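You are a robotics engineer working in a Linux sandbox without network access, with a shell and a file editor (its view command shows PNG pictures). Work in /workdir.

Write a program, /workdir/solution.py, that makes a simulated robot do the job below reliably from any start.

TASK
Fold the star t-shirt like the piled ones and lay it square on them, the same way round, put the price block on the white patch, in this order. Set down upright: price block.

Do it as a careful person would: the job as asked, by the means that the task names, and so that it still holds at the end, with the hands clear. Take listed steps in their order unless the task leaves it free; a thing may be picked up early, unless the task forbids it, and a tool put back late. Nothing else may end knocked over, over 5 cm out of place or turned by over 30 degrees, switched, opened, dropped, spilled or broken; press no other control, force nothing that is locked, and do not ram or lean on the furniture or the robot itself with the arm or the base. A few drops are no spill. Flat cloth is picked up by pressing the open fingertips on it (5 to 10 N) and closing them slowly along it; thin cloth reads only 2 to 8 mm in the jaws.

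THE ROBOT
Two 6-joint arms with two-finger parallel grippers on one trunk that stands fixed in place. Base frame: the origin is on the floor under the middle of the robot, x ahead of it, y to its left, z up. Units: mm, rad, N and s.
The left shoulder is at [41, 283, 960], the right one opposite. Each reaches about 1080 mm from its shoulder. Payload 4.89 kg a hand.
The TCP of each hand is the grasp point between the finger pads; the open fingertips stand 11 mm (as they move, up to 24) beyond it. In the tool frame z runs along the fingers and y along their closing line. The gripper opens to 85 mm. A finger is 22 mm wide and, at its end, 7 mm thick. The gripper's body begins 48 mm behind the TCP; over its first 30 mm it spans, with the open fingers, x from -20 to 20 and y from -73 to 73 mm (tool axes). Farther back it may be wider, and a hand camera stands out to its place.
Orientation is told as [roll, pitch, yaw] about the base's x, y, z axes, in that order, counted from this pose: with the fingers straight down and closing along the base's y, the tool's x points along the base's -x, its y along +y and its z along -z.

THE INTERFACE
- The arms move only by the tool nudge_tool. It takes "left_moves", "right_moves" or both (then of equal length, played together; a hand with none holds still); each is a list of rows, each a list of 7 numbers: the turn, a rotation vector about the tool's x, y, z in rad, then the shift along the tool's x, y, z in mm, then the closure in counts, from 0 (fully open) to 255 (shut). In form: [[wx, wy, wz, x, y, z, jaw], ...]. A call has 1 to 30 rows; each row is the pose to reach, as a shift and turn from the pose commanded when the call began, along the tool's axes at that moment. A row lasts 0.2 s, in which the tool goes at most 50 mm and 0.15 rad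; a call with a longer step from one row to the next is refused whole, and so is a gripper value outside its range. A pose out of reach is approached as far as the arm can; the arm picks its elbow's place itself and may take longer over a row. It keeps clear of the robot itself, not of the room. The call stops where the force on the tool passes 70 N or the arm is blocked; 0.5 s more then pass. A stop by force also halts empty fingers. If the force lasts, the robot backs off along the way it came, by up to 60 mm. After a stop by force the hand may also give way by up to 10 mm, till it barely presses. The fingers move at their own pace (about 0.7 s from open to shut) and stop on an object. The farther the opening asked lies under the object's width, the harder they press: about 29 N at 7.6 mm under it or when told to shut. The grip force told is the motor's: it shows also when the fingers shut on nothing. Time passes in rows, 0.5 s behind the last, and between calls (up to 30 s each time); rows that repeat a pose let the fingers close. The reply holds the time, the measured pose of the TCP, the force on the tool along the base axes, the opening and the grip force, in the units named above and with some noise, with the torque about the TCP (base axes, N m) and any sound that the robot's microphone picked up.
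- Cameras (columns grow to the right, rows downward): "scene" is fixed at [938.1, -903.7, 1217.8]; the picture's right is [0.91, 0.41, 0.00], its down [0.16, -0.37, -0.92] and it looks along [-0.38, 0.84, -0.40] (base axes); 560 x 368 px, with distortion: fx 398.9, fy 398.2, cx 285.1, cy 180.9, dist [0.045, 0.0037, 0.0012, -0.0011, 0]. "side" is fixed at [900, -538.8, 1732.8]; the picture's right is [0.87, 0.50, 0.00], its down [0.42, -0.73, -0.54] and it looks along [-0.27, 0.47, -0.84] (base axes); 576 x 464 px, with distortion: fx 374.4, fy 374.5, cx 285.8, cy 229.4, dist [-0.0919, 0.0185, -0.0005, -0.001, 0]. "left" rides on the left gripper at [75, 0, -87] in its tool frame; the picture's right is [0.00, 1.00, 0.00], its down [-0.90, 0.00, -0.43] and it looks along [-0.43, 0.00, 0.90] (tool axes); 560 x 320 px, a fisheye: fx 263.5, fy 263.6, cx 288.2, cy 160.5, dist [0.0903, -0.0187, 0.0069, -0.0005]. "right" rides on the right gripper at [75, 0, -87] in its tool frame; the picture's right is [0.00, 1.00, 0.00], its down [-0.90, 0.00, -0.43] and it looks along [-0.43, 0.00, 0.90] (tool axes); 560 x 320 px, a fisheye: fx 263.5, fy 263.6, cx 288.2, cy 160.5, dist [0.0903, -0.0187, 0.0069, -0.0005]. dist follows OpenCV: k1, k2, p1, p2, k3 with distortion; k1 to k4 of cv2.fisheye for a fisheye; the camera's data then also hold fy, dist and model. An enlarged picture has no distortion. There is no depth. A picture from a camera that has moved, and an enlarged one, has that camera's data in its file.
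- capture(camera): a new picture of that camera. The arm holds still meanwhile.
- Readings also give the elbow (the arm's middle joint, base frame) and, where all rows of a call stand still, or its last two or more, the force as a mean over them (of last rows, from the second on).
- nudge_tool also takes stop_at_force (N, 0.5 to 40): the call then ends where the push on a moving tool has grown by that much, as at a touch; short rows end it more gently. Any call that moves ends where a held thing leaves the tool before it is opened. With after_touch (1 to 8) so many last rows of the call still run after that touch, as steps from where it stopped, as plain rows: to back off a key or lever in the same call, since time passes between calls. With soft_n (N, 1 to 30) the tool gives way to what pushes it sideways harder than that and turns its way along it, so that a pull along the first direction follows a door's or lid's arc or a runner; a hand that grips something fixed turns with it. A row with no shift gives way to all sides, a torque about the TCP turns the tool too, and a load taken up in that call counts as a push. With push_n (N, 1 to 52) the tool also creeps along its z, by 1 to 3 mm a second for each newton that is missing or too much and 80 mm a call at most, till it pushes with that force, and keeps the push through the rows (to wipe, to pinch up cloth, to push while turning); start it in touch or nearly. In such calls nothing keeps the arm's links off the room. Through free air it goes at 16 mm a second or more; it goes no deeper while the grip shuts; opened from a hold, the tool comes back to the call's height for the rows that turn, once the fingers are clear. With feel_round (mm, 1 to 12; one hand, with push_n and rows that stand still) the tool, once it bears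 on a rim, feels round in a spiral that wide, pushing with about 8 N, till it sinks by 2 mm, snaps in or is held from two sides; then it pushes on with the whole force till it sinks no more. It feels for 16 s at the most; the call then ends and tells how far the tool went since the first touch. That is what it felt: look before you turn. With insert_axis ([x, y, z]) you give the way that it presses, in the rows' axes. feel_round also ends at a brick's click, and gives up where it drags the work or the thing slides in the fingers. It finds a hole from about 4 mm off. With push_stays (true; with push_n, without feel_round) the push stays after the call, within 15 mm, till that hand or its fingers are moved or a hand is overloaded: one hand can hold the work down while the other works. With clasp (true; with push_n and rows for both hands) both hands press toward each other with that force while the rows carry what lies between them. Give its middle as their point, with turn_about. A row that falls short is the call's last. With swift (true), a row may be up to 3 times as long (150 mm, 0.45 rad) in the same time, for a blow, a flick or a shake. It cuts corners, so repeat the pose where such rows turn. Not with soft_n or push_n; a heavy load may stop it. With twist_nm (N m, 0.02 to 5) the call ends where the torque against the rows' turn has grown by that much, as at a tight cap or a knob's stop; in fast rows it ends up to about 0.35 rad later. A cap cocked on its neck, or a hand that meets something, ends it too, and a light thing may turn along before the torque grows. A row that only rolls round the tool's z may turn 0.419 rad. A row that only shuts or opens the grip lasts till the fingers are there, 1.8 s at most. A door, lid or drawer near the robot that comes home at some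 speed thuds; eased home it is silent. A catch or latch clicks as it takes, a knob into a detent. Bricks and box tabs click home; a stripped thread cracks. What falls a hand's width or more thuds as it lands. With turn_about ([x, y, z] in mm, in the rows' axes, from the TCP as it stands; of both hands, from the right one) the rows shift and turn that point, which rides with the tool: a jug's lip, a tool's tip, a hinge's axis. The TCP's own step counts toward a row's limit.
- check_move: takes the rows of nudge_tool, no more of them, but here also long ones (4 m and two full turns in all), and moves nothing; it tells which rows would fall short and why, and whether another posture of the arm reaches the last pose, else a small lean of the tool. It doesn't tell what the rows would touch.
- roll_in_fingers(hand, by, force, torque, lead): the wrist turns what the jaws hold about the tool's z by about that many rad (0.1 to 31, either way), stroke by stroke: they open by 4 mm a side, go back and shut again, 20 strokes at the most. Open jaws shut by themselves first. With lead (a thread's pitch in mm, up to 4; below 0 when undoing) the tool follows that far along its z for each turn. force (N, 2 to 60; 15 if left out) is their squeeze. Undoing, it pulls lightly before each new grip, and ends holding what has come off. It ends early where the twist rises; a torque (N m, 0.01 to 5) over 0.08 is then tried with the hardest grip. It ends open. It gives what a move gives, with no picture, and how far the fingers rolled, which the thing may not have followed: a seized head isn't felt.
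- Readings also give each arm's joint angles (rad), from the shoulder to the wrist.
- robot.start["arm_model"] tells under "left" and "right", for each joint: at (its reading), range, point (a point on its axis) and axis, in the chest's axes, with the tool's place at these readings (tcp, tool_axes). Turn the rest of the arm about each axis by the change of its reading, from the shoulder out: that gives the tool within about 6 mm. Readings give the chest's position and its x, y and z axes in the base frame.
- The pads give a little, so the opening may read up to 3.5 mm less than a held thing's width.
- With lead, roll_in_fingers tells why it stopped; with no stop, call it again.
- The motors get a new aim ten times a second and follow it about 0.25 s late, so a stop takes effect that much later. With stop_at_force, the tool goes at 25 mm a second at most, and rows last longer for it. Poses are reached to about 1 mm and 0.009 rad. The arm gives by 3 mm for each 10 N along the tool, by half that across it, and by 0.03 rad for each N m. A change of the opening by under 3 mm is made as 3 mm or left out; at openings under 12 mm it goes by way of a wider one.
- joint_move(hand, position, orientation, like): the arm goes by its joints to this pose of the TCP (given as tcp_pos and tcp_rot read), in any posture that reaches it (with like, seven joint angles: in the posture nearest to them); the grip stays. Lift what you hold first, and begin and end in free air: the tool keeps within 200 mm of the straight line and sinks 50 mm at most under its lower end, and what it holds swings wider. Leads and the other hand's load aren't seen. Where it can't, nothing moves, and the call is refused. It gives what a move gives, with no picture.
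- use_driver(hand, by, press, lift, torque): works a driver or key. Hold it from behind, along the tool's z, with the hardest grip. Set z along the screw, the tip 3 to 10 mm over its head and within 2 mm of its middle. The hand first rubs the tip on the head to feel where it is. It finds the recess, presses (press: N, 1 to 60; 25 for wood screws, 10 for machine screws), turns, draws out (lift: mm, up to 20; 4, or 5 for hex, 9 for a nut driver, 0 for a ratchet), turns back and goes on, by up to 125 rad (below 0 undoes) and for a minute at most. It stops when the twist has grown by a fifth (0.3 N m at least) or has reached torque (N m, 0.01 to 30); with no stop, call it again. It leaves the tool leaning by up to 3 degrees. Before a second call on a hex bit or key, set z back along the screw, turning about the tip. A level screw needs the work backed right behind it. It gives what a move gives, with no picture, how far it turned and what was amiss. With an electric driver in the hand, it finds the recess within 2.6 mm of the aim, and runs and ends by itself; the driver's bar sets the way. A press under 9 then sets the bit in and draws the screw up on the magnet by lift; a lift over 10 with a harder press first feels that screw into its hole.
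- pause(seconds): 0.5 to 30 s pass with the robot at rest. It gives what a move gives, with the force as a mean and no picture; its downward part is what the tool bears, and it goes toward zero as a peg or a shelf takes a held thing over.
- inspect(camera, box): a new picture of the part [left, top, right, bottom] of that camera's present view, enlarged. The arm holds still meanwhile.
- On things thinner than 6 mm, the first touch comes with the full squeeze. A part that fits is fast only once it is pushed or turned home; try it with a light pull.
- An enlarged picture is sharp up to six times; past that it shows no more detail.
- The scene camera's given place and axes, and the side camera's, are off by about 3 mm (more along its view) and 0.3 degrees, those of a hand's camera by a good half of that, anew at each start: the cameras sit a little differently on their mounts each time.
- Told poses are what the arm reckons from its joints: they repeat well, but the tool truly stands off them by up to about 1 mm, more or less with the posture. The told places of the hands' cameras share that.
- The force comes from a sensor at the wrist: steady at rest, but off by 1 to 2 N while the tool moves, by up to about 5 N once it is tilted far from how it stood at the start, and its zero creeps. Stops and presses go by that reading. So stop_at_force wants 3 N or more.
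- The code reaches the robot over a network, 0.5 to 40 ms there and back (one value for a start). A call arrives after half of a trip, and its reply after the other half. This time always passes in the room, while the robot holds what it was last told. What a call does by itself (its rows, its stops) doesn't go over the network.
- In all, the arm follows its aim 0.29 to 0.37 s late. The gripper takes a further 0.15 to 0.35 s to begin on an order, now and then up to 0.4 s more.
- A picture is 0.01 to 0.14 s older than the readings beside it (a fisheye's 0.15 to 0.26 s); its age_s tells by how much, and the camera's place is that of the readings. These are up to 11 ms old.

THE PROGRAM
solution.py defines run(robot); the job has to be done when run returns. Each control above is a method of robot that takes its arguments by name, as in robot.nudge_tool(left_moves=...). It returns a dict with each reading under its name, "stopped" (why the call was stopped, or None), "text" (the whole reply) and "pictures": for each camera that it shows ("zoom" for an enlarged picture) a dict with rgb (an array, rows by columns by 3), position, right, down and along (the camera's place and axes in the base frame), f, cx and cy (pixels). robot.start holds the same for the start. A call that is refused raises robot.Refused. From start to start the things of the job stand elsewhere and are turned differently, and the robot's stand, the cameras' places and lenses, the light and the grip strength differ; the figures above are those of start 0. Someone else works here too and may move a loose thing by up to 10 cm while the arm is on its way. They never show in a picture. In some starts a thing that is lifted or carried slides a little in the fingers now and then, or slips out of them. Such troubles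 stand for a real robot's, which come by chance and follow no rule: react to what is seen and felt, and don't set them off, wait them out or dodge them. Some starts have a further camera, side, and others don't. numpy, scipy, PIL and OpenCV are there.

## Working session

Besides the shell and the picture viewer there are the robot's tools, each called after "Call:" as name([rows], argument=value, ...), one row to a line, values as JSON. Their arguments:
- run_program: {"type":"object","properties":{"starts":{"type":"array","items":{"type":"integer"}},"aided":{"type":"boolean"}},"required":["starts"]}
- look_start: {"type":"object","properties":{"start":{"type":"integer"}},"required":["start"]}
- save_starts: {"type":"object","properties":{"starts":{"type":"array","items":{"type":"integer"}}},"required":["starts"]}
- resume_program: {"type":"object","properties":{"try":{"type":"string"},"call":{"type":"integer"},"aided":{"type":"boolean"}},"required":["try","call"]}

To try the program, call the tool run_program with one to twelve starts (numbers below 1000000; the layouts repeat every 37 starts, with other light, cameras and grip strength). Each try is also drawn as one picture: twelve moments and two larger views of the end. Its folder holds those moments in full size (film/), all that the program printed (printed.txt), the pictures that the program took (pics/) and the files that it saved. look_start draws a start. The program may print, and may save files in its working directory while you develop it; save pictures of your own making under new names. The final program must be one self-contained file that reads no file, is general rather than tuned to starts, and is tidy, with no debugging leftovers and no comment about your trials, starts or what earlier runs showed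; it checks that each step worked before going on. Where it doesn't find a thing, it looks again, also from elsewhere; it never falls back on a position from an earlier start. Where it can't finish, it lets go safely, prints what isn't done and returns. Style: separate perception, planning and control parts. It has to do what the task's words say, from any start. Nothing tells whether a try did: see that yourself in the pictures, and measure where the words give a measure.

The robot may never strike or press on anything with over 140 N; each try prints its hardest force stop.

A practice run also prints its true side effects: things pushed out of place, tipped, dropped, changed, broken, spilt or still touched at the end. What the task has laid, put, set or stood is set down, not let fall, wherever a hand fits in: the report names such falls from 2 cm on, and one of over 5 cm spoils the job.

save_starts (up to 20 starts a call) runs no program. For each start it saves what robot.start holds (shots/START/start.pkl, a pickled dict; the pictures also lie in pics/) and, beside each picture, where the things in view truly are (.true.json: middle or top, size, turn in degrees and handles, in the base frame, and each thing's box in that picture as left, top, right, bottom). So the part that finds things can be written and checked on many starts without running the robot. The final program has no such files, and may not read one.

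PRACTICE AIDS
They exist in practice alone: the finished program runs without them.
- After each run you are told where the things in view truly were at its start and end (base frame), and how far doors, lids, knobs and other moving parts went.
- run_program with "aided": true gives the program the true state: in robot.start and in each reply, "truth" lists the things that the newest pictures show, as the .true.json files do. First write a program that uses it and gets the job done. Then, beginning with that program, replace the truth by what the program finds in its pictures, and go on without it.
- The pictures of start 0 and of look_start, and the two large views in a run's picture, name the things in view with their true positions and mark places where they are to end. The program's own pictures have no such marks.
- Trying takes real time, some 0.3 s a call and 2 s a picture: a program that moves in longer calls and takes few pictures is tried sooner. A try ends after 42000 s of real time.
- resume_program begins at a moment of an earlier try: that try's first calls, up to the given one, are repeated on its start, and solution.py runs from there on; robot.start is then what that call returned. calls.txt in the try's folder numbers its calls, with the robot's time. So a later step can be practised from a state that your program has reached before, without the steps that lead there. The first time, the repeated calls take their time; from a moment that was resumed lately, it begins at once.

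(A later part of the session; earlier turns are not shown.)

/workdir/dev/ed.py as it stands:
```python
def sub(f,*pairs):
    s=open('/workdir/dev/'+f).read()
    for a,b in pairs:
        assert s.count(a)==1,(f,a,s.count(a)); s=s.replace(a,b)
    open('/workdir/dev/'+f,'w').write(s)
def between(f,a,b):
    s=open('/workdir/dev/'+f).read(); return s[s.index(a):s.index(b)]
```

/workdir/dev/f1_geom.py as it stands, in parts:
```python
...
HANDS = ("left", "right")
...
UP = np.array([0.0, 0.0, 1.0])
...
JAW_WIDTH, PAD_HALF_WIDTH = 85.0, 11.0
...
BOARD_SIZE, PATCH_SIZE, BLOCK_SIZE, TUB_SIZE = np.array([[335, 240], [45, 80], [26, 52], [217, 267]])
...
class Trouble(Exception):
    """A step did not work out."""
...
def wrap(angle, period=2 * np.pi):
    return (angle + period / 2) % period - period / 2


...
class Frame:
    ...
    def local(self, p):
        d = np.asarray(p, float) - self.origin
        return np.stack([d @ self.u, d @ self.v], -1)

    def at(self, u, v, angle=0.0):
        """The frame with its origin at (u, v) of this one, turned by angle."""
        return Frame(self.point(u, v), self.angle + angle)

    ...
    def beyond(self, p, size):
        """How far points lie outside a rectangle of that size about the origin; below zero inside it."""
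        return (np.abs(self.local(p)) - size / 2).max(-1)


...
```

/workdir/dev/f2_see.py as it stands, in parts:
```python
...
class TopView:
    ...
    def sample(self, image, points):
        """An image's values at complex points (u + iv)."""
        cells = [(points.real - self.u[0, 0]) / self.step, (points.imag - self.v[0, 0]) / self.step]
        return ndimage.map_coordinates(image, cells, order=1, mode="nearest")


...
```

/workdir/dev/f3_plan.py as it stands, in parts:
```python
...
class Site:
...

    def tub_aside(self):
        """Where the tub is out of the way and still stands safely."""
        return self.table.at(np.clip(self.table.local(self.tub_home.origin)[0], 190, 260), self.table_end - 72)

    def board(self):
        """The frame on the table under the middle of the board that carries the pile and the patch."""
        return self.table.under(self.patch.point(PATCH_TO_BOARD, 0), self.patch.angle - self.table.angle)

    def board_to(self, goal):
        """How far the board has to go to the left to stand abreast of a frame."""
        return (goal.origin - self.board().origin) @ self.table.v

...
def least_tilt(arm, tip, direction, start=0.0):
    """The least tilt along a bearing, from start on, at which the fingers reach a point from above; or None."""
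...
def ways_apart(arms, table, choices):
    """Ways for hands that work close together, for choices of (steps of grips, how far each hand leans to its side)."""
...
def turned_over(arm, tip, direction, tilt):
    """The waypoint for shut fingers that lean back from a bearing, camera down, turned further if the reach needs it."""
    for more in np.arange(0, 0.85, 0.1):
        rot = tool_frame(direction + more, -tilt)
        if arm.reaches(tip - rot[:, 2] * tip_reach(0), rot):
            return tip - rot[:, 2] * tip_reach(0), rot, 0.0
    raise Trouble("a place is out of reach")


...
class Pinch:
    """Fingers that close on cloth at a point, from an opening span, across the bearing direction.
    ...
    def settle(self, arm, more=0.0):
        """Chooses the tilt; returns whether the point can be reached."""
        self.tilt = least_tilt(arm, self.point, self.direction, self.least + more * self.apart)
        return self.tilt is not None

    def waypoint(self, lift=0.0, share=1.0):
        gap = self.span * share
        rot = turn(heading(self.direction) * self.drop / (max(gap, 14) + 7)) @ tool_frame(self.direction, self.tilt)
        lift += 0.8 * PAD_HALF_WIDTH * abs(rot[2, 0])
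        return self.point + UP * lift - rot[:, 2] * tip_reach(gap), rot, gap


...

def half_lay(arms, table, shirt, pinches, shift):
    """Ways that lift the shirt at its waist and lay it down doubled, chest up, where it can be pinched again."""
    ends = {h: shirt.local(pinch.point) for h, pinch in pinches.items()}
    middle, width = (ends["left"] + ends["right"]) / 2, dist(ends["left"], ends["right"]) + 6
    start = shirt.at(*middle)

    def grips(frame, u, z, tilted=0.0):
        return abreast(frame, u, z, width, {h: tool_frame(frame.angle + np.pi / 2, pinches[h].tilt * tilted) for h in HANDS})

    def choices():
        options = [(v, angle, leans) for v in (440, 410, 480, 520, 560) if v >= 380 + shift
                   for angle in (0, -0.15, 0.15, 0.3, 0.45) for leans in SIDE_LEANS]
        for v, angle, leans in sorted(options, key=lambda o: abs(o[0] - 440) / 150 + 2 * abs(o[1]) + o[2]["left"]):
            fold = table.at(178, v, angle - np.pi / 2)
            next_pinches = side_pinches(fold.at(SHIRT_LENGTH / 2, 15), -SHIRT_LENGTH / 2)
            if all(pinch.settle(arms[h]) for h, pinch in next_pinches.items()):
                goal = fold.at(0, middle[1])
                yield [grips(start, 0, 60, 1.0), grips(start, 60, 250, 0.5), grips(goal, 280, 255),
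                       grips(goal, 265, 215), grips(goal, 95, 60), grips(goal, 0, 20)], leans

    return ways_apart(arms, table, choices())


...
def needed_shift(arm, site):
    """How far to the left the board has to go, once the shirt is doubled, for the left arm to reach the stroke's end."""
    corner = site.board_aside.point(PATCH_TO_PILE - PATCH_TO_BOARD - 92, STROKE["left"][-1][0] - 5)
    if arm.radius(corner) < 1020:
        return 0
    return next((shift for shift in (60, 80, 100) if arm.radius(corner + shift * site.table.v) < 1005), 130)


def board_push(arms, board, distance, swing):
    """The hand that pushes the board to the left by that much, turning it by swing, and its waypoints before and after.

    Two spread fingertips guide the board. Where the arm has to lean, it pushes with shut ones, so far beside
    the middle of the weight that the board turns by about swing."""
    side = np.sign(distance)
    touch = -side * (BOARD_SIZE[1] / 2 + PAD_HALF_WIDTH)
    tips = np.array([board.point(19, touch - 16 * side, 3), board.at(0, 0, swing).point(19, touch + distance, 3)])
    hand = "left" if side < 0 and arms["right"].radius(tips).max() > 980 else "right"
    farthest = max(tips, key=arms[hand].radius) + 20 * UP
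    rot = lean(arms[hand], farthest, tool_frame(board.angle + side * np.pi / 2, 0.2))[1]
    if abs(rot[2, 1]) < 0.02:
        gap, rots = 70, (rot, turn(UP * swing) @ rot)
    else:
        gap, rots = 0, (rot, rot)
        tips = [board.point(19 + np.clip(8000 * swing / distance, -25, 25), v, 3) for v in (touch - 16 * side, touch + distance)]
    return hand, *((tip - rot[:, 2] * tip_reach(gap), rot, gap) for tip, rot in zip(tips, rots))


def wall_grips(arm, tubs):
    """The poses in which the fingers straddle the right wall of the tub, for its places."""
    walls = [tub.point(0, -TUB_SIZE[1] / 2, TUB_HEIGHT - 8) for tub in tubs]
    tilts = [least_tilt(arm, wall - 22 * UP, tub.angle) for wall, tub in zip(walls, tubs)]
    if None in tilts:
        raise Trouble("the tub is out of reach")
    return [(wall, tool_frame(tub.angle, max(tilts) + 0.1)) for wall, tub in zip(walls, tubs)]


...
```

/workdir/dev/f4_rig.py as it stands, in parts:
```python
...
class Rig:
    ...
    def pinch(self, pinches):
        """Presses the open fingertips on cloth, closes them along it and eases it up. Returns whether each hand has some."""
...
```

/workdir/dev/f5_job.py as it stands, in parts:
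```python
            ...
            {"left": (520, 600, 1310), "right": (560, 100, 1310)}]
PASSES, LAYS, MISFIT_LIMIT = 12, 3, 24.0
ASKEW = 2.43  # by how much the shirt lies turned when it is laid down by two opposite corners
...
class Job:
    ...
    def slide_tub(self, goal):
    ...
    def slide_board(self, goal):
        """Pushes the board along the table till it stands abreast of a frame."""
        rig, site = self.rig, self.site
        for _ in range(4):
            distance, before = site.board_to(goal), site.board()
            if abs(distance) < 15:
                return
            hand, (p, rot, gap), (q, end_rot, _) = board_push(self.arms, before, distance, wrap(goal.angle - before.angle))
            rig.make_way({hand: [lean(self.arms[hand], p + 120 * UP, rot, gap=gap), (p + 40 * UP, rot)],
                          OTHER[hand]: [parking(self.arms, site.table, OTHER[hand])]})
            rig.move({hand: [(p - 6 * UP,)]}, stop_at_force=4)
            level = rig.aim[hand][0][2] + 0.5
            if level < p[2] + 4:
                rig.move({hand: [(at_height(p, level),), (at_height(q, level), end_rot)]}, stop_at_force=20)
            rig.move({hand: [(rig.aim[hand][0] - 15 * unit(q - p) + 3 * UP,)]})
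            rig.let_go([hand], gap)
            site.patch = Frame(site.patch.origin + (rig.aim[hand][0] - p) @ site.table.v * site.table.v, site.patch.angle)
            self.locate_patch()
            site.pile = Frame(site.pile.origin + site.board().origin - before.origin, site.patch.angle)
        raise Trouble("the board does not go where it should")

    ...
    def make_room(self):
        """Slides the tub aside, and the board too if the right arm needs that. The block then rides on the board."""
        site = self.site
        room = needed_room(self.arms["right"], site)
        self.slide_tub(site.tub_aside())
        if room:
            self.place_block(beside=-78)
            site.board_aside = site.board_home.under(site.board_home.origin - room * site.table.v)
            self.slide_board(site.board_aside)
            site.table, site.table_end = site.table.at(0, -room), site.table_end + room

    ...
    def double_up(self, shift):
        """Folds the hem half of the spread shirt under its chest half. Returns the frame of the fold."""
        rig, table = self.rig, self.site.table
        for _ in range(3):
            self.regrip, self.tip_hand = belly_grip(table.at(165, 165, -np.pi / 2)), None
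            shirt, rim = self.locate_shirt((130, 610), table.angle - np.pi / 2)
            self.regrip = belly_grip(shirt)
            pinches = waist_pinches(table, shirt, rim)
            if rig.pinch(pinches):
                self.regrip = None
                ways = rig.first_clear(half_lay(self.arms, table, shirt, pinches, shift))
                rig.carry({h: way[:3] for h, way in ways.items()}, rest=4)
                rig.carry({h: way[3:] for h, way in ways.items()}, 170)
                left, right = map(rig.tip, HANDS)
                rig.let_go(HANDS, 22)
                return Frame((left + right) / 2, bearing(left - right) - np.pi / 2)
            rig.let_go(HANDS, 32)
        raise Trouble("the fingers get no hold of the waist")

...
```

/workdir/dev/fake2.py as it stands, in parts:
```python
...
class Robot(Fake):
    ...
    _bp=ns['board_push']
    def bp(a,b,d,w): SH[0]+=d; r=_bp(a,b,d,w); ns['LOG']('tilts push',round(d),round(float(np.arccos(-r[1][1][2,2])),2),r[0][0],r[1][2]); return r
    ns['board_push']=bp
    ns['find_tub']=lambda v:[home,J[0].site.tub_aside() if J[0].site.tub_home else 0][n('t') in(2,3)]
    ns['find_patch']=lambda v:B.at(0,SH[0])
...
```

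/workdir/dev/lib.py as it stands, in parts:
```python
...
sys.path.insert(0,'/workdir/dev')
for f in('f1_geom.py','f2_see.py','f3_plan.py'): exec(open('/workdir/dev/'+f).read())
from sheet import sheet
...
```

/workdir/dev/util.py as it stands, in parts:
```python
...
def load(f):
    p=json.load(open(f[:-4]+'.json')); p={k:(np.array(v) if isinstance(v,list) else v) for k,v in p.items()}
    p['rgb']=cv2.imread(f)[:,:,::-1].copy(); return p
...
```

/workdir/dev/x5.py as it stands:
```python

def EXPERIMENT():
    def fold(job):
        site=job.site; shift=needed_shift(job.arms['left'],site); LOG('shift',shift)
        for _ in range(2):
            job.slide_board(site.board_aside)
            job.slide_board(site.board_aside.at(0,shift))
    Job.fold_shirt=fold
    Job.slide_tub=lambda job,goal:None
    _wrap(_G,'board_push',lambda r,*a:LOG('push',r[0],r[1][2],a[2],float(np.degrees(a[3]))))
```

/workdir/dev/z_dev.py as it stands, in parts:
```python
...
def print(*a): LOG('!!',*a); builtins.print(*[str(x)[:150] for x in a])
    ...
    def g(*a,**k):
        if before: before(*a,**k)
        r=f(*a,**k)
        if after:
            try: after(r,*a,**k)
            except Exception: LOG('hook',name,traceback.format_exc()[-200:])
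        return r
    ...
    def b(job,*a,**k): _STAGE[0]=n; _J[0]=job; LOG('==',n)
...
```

View /workdir/tmp/s.jpg

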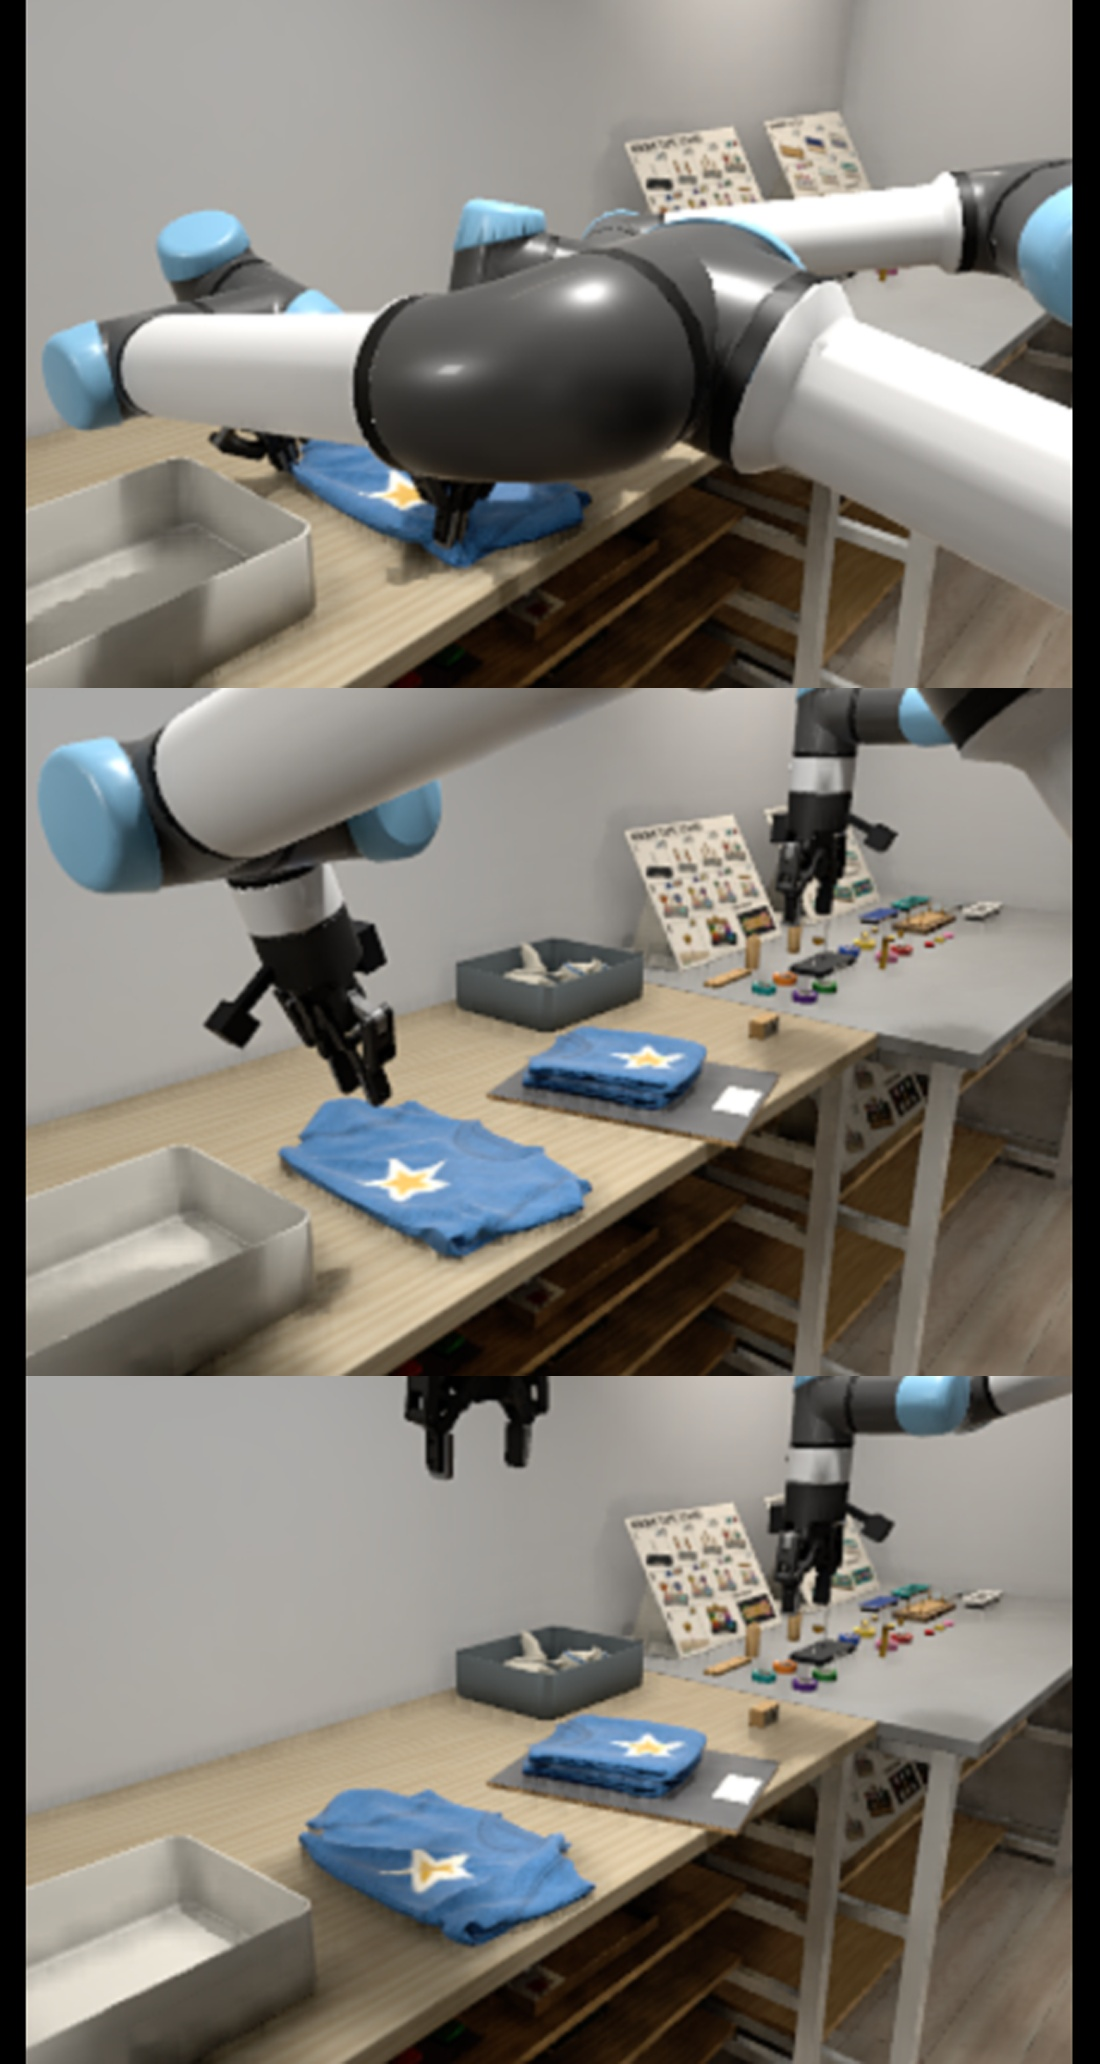

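```bash
cd /workdir; python3 - <<'EOF'
import sys; sys.path.insert(0,'/workdir/dev')
from lib import *
for s in(3627,3647,3640):
  for f in sorted(glob.glob(f'/workdir/runs/032_start{s}/d/*.pkl')):
    d=pickle.load(open(f,'rb')); t=d.get('truth')
    if isinstance(t,list):
        for x in t:
            if 'tub' in x['name']: print(s,os.path.basename(f),x['centre'],x['yaw'],x.get('size'))
EOF
```

```text
3627 002_survey.pkl [895.0, 368.0, 780.0] -72.0 [270.0, 220.0, 80.0]
3627 003_survey.pkl [895.0, 368.0, 780.0] -72.0 [270.0, 220.0, 80.0]
3627 004_survey.pkl [895.0, 368.0, 780.0] -72.0 [270.0, 220.0, 80.0]
3627 005_survey.pkl [895.0, 368.0, 780.0] -72.0 [270.0, 220.0, 80.0]
3627 008_pick_up.pkl [896.0, 486.0, 780.0] -90.0 [270.0, 220.0, 80.0]
3627 011_lay_flat.pkl [896.0, 486.0, 780.0] -90.0 [270.0, 220.0, 80.0]
3627 013_slide_board.pkl [896.0, 486.0, 780.0] -90.0 [270.0, 220.0, 80.0]
3627 014_lay_on_pile.pkl [896.0, 486.0, 780.0] -90.0 [270.0, 220.0, 80.0]
3627 019_slide_board.pkl [895.0, 502.0, 780.0] -90.0 [270.0, 220.0, 80.0]
3647 002_survey.pkl [871.0, 273.0, 780.0] -114.0 [270.0, 220.0, 80.0]
3647 004_survey.pkl [871.0, 273.0, 780.0] -114.0 [270.0, 220.0, 80.0]
3647 005_survey.pkl [871.0, 273.0, 780.0] -114.0 [270.0, 220.0, 80.0]
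3647 008_pick_up.pkl [872.0, 485.0, 780.0] -90.0 [270.0, 220.0, 80.0]
3647 011_lay_flat.pkl [872.0, 485.0, 780.0] -90.0 [270.0, 220.0, 80.0]
3647 013_slide_board.pkl [872.0, 485.0, 780.0] -90.0 [270.0, 220.0, 80.0]
3647 014_lay_on_pile.pkl [872.0, 485.0, 780.0] -90.0 [270.0, 220.0, 80.0]
3647 016_smooth.pkl [872.0, 485.0, 780.0] -90.0 [270.0, 220.0, 80.0]
3647 019_slide_board.pkl [872.0, 485.0, 780.0] -90.0 [270.0, 220.0, 80.0]
3647 022_place_block.pkl [869.0, 272.0, 780.0] -113.0 [270.0, 220.0, 80.0]
3647 023_place_block.pkl [869.0, 272.0, 780.0] -113.0 [270.0, 220.0, 80.0]
3647 024_place_block.pkl [869.0, 272.0, 780.0] -113.0 [270.0, 220.0, 80.0]
3640 002_survey.pkl [905.0, 327.0, 780.0] -78.0 [270.0, 220.0, 80.0]
3640 004_survey.pkl [905.0, 327.0, 780.0] -78.0 [270.0, 220.0, 80.0]
3640 005_survey.pkl [905.0, 327.0, 780.0] -78.0 [270.0, 220.0, 80.0]
3640 008_pick_up.pkl [904.0, 535.0, 780.0] -89.0 [270.0, 220.0, 80.0]
3640 011_lay_flat.pkl [904.0, 535.0, 780.0] -89.0 [270.0, 220.0, 80.0]
3640 013_slide_board.pkl [904.0, 535.0, 780.0] -89.0 [270.0, 220.0, 80.0]
3640 014_lay_on_pile.pkl [904.0, 535.0, 780.0] -89.0 [270.0, 220.0, 80.0]
3640 016_smooth.pkl [904.0, 535.0, 780.0] -89.0 [270.0, 220.0, 80.0]
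3640 019_slide_board.pkl [904.0, 535.0, 780.0] -89.0 [270.0, 220.0, 80.0]
3640 022_place_block.pkl [908.0, 328.0, 780.0] -78.0 [270.0, 220.0, 80.0]
3640 023_place_block.pkl [908.0, 328.0, 780.0] -78.0 [270.0, 220.0, 80.0]
3640 024_place_block.pkl [908.0, 328.0, 780.0] -78.0 [270.0, 220.0, 80.0]
```

```bash
cd /workdir/dev; cat > /tmp/e.py <<'EOF'
import sys; sys.path.insert(0,'/workdir/dev')
from ed import *
s=open('f3_plan.py').read()
a=s.index('def board_push'); b=s.index('def wall_grips')
s=s[:a]+'''def board_push(arms, board, goal):
    """The hand whose spread fingertips push the board sideways to a frame, and its waypoints before and after."""
    side = np.sign(board.local(goal.origin)[1])
    touch = -side * (BOARD_SIZE[1] / 2 + PAD_HALF_WIDTH)
    ends = board.at(5, touch - 16 * side, side * np.pi / 2), goal.at(5, touch, side * np.pi / 2)
    for hand in HANDS[::-1]:
        tilts = [least_tilt(arms[hand], end.origin, end.angle, 0.2) for end in ends]
        if None not in tilts and min(tilts) > -0.27:
            tilt = max(tilts, key=lambda t: abs(t - 0.2))
            return hand, *(Pinch(end.origin + UP, end.angle, 76, tilt=tilt).waypoint() for end in ends)
    raise Trouble("the board is out of reach")


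'''+s[b:]
open('f3_plan.py','w').write(s)
sub('f3_plan.py',
('''    def tub_aside(self):
        """Where the tub is out of the way and still stands safely."""
        return self.table.at(np.clip(self.table.local(self.tub_home.origin)[0], 190, 260), self.table_end - 72)
''','''    def tub_aside(self, shift):
        """Where the tub is out of the way and still stands safely; farther back if the board is to come far towards it."""
        u = np.clip(self.table.local(self.tub_home.origin)[0], 250 if shift > 100 else 190, 260)
        return self.table.at(u, self.table_end - 72)
'''),
("from a bearing, camera down,","from a bearing, camera up,"),
("def half_lay(arms, table, shirt, pinches, shift):","def half_lay(arms, site, shirt, pinches, shift):"),
("            fold = table.at(178, v, angle - np.pi / 2)","            fold = site.table.at(178, v, angle - np.pi / 2)"),
("            if all(pinch.settle(arms[h]) for h, pinch in next_pinches.items()):",
 "            camera_clear = site.tub.beyond(next_pinches[\"left\"].point - 125 * fold.u, TUB_SIZE) > 25\n            if camera_clear and all(pinch.settle(arms[h]) for h, pinch in next_pinches.items()):"),
("    return ways_apart(arms, table, choices())","    return ways_apart(arms, site.table, choices())"))
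sub('f5_job.py',
("""            distance, before = site.board_to(goal), site.board()
            if abs(distance) < 15:
                return
            hand, (p, rot, gap), (q, end_rot, _) = board_push(self.arms, before, distance, wrap(goal.angle - before.angle))""",
"""            if abs(site.board_to(goal)) < 15:
                return
            before = site.board()
            hand, (p, rot, gap), (q, end_rot, _) = board_push(self.arms, before, goal)"""),
("half_lay(self.arms, table, shirt,","half_lay(self.arms, self.site, shirt,"),
("self.slide_tub(site.tub_aside())",'self.slide_tub(site.tub_aside(needed_shift(self.arms["left"], site)))'))
sub('fake2.py',("def bp(a,b,d,w): SH[0]+=d; r=_bp(a,b,d,w);","def bp(a,b,g): d=b.local(g.origin)[1]; SH[0]+=d; r=_bp(a,b,g);"),("site.tub_aside()","site.tub_aside(ns['needed_shift'](J[0].arms['left'],J[0].site))"))
sub('x5.py',("    Job.slide_tub=lambda job,goal:None\n",""),("r[1][2],a[2],float(np.degrees(a[3]))","float(-np.arcsin(r[1][1][2,0]))"),("range(2)","range(1)"))
EOF
python3 /tmp/e.py; ./build.sh f1_geom.py f2_see.py f3_plan.py f4_rig.py f5_job.py z_dev.py x5.py; cd ..; (python3 dev/fake2.py 1 3 4 12 14 15 20 21 > /tmp/a.txt 2>&1 & python3 dev/fake2.py 22 24 26 29 30 34 36 0 > /tmp/b.txt 2>&1; wait); cat /tmp/a.txt /tmp/b.txt | sed "s/\"{[^}]*}\",\? \?//g" | cut -c1-200; sed -i 's/^    Job.fold_shirt=fold/    Job.fold_shirt=fold; Job.slide_tub=lambda job,goal:None/' dev/x5.py; cd dev;  ./build.sh f1_geom.py f2_see.py f3_plan.py f4_rig.py f5_job.py z_dev.py x5.py
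```

```text
built
1 t 222.2 cpu 5 bad 1 [(152.4, 'near', 13)] ['fold [186.0, 520.0] 0.0', 'push 130 0.2 r 76.0', 'push -130 0.0 r 76.0'] [] 
3 t 223.7 cpu 4 bad 0 [] ['fold [186.0, 440.0] 0.0', 'push 60 0.2 r 76.0', 'push -60 0.2 r 76.0'] [] 
4 t 224.0 cpu 4 bad 3 [(150.7, 'near', 13), (153.2, 'near', -12), (154.7, 'near', 8)] ['fold [186.0, 480.0] 0.0', 'push 80 0.2 r 76.0', 'push -80 0.2 r 76.0'] [] 
12 t 245.6 cpu 5 bad 1 [(138.2, 'near', 15)] ['push -150 0.2 l 76.0', 'fold [186.0, 290.0] 0.0', 'push 150 0.2 r 76.0'] [] 
14 t 223.2 cpu 5 bad 0 [] ['fold [186.0, 520.0] 0.0', 'push 130 0.2 r 76.0', 'push -130 0.2 r 76.0'] [] 
15 t 225.2 cpu 4 bad 1 [(153.2, 'near', 0)] ['fold [186.0, 440.0] 0.0', 'push 60 0.2 r 76.0', 'push -60 0.2 r 76.0'] [] 
20 t 222.2 cpu 4 bad 1 [(152.4, 'near', 10)] ['fold [186.0, 480.0] 0.0', 'push 100 0.2 r 76.0', 'push -100 0.2 r 76.0'] [] 
21 t 223.3 cpu 4 bad 1 [(152.6, 'near', 5)] ['fold [186.0, 520.0] 0.0', 'push 130 0.2 r 76.0', 'push -130 0.2 r 76.0'] [] 
22 t 223.7 cpu 4 bad 2 [(105.2, 'near', 15), (152.4, 'near', 9)] ['fold [186.0, 480.0] 0.0', 'push 80 0.2 r 76.0', 'push -80 0.2 r 76.0'] [] 
24 t 223.8 cpu 4 bad 1 [(152.8, 'near', 12)] ['fold [186.0, 480.0] 0.0', 'push 100 0.2 r 76.0', 'push -100 0.15 r 76.0'] [] 
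26 t 225.1 cpu 4 bad 1 [(152.8, 'near', 1)] ['fold [186.0, 440.0] 0.0', 'push 60 0.2 r 76.0', 'push -60 0.2 r 76.0'] [] 
29 t 222.2 cpu 5 bad 0 [] ['fold [186.0, 480.0] 0.0', 'push 100 0.2 r 76.0', 'push -100 0.65 l 76.0'] [] 
30 t 224.2 cpu 4 bad 0 [] ['fold [186.0, 440.0] 0.0', 'push 60 0.2 r 76.0', 'push -60 0.2 r 76.0'] [] 
34 t 221.0 cpu 5 bad 0 [] ['fold [186.0, 480.0] 0.0', 'push 100 0.2 r 76.0', 'push -100 0.7 l 76.0'] [] 
36 t 220.4 cpu 5 bad 0 [] ['fold [186.0, 480.0] 0.0', 'push 100 0.2 r 76.0', 'push -100 0.7 l 76.0'] [] 
0 t 204.3 cpu 3 bad 0 [] ['fold [186.0, 440.0] 0.0', ] [] 
built
```

Call:
run_program(starts=[3677,3692,3734,3712], aided=true)

```text
start 3677: the program ran to its end; ended at 95 s after 76 calls; force stops 0; side effects: none; picture: runs/034_start3677/film.png
truly, at the start (base frame, mm): blue star t-shirt middle [911.0, 331.0, 778.0], its own corners (two of the hem, then the upper outer ends) [[844.0, 317.0, 746.0], [899.0, 328.0, 745.0], [958.0, 245.0, 745.0], [836.0, 399.0, 749.0]], the middle of its top edge [999.0, 345.0, 745.0], 21% lying open; price block middle [843.0, -475.0, 755.0], turned 114.0 degrees; white patch top [760.0, -289.0, 748.0], turned -87.0 degrees
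truly, at the end (base frame, mm): blue star t-shirt middle [911.0, 331.0, 778.0], its own corners (two of the hem, then the upper outer ends) [[844.0, 317.0, 746.0], [899.0, 328.0, 745.0], [958.0, 245.0, 745.0], [836.0, 399.0, 749.0]], the middle of its top edge [999.0, 345.0, 745.0], 21% lying open; price block middle [762.0, -294.0, 763.0], turned 95.0 degrees; white patch top [762.0, -291.0, 748.0], turned -86.0 degrees; white tub middle [905.0, 327.0, 780.0], turned -78.0 degrees; black stall board middle [899.0, -282.0, 744.0], turned -86.0 degrees; folded blue t-shirt middle [934.0, -284.0, 779.0], turned -85.0 degrees; folded blue t-shirt middle [946.0, -277.0, 758.0], turned -87.0 degrees

start 3692: the program ran to its end; ended at 91 s after 76 calls; force stops 0; side effects: none; picture: runs/034_start3692/film.png
truly, at the start (base frame, mm): blue star t-shirt middle [936.0, 398.0, 778.0], its own corners (two of the hem, then the upper outer ends) [[871.0, 375.0, 746.0], [924.0, 393.0, 745.0], [993.0, 319.0, 745.0], [853.0, 456.0, 749.0]], the middle of its top edge [1021.0, 423.0, 745.0], 21% lying open; price block middle [806.0, -450.0, 755.0], turned 123.0 degrees; white patch top [753.0, -237.0, 748.0], turned -90.0 degrees; black stall board middle [890.0, -238.0, 744.0], turned -90.0 degrees; folded blue t-shirt middle [925.0, -243.0, 779.0], turned -89.0 degrees
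truly, at the end (base frame, mm): blue star t-shirt middle [936.0, 398.0, 778.0], its own corners (two of the hem, then the upper outer ends) [[871.0, 375.0, 746.0], [924.0, 393.0, 745.0], [993.0, 319.0, 745.0], [853.0, 456.0, 749.0]], the middle of its top edge [1021.0, 423.0, 745.0], 21% lying open; price block middle [762.0, -242.0, 763.0], turned 94.0 degrees; white patch top [762.0, -238.0, 748.0], turned -87.0 degrees; black stall board middle [899.0, -230.0, 744.0], turned -87.0 degrees; folded blue t-shirt middle [934.0, -233.0, 779.0], turned -86.0 degrees; white tub middle [931.0, 393.0, 780.0], turned -71.0 degrees; folded blue t-shirt middle [947.0, -226.0, 758.0], turned -88.0 degrees

start 3734: the program ran to its end; ended at 89 s after 77 calls; force stops 0; side effects: none; picture: runs/034_start3734/film.png
truly, at the start (base frame, mm): blue star t-shirt middle [932.0, 425.0, 778.0], its own corners (two of the hem, then the upper outer ends) [[863.0, 422.0, 746.0], [919.0, 424.0, 745.0], [964.0, 332.0, 745.0], [870.0, 504.0, 749.0]], the middle of its top edge [1021.0, 424.0, 745.0], 21% lying open; price block middle [776.0, -417.0, 755.0], turned 89.0 degrees; white patch top [762.0, -220.0, 748.0], turned -90.0 degrees; white tub middle [926.0, 421.0, 780.0], turned -88.0 degrees; folded blue t-shirt middle [934.0, -225.0, 779.0], turned -89.0 degrees; black stall board middle [899.0, -220.0, 744.0], turned -90.0 degrees
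truly, at the end (base frame, mm): blue star t-shirt middle [932.0, 425.0, 778.0], its own corners (two of the hem, then the upper outer ends) [[863.0, 422.0, 746.0], [919.0, 424.0, 745.0], [964.0, 332.0, 745.0], [870.0, 504.0, 749.0]], the middle of its top edge [1021.0, 424.0, 745.0], 21% lying open; price block middle [764.0, -209.0, 763.0], turned 89.0 degrees; white patch top [763.0, -208.0, 748.0], turned -91.0 degrees; folded blue t-shirt middle [935.0, -214.0, 779.0], turned -89.0 degrees; black stall board middle [901.0, -209.0, 744.0], turned -91.0 degrees; white tub middle [926.0, 421.0, 780.0], turned -88.0 degrees; folded blue t-shirt middle [945.0, -211.0, 758.0], turned -92.0 degrees

start 3712: the program ran to its end; ended at 119 s after 98 calls; force stops 0; side effects: none; picture: runs/034_start3712/film.png
truly, at the start (base frame, mm): blue star t-shirt middle [784.0, 744.0, 778.0], its own corners (two of the hem, then the upper outer ends) [[718.0, 726.0, 746.0], [772.0, 740.0, 745.0], [837.0, 661.0, 745.0], [706.0, 808.0, 749.0]], the middle of its top edge [871.0, 764.0, 745.0], 21% lying open; price block middle [754.0, -101.0, 755.0], turned 71.0 degrees; white patch top [660.0, 117.0, 748.0], turned -91.0 degrees; folded blue t-shirt middle [832.0, 108.0, 779.0], turned -90.0 degrees; black stall board middle [797.0, 114.0, 744.0], turned -91.0 degrees; folded blue t-shirt middle [842.0, 111.0, 758.0], turned -93.0 degrees
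truly, at the end (base frame, mm): blue star t-shirt middle [784.0, 744.0, 778.0], its own corners (two of the hem, then the upper outer ends) [[718.0, 726.0, 746.0], [772.0, 740.0, 745.0], [837.0, 661.0, 745.0], [706.0, 808.0, 749.0]], the middle of its top edge [871.0, 764.0, 745.0], 21% lying open; price block middle [661.0, 117.0, 763.0], turned 88.0 degrees; white patch top [660.0, 117.0, 748.0], turned -92.0 degrees; white tub middle [779.0, 739.0, 780.0], turned -74.0 degrees; folded blue t-shirt middle [833.0, 106.0, 779.0], turned -91.0 degrees; black stall board middle [798.0, 112.0, 744.0], turned -92.0 degrees; folded blue t-shirt middle [843.0, 108.0, 758.0], turned -93.0 degrees; purple dotty washi roll middle [769.0, -328.0, 747.0], turned -48.0 degrees; teal dotty washi roll middle [849.0, -328.0, 747.0], turned -122.0 degrees
```

```bash
cd /workdir/dev; sed -i 's/^PASSES, LAYS, MISFIT_LIMIT = 12,/PASSES, LAYS, MISFIT_LIMIT = 10,/' f5_job.py; ./build.sh f1_geom.py f2_see.py f3_plan.py f4_rig.py f5_job.py z_dev.py; cd ..; REDO=1 python3 dev/fake2.py 1 34 12 | sed "s/\"{[^}]*}\",\? \?//g" | cut -c1-330; cd dev; ./build.sh f1_geom.py f2_see.py f3_plan.py f4_rig.py f5_job.py; mkdir -p old8; cp f[1-5]_*.py old8/; cd ..; python3 - <<'EOF'
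import ast,re,collections,random,glob
s=open('solution.py').read(); t=ast.parse(s)
names=collections.Counter()
for n in ast.walk(t):
    if isinstance(n,ast.Name) and isinstance(n.ctx,ast.Load): names[n.id]+=1
    if isinstance(n,ast.Attribute) and isinstance(n.ctx,ast.Load): names[n.attr]+=1
for n in ast.walk(t):
    d=n.name if isinstance(n,(ast.FunctionDef,ast.ClassDef)) else n.id if isinstance(n,ast.Name) and isinstance(n.ctx,ast.Store) else n.attr if isinstance(n,ast.Attribute) and isinstance(n.ctx,ast.Store) else None
    if d and not names[d] and not d.startswith('_'): print('unused',d,n.lineno)
    if isinstance(n,ast.FunctionDef):
        loads={x.id for x in ast.walk(n) if isinstance(x,ast.Name) and isinstance(x.ctx,ast.Load)}
        for a in [a.arg for a in n.args.args]+[x.id for x in ast.walk(n) if isinstance(x,ast.Name) and isinstance(x.ctx,ast.Store)]:
            if a not in loads and a not in('self','_'): print('unused local',n.name,a)
print(len(s.split('\n')),max(map(len,s.split('\n'))))
random.seed(2027); st=random.sample(range(10000,1000000),60); print([(x,x%37) for x in st[:12]]); open('tmp/starts.txt','w').write(str(st))
EOF
```

```text
built
1 t 402.2 cpu 9 bad 2 [(152.4, 'near', 13), (332.4, 'near', 13)] ['fold [186.0, 520.0] 0.0', 'push 130 0.2 r 76.0', 'push -130 0.0 r 76.0', 'fold [186.0, 520.0] 0.0', 'push 130 0.2 r 76.0', 'push -130 0.0 r 76.0'] ['The shirt is taken up anew: it lies 40 mm off the pile.'] 
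34 t 400.4 cpu 9 bad 0 [] ['fold [186.0, 480.0] 0.0', 'push 100 0.2 r 76.0', 'push -100 0.7 l 76.0', 'fold [186.0, 480.0] 0.0', 'push 100 0.2 r 76.0', 'push -100 0.7 l 76.0'] ['The shirt is taken up anew: it lies 40 mm off the pile.'] 
12 t 407.0 cpu 8 bad 2 [(138.2, 'near', 15), (299.6, 'near', 15)] ['push -150 0.2 l 76.0', 'fold [186.0, 290.0] 0.0', 'fold [186.0, 290.0] 0.0', 'push 150 0.2 r 76.0'] ['The shirt is taken up anew: it lies 40 mm off the pile.'] 
built
1480 130
[(123595, 15), (982076, 22), (496593, 16), (93446, 21), (24223, 25), (697015, 9), (348146, 13), (841060, 13), (435810, 24), (666118, 7), (958279, 16), (855031, 35)]
```

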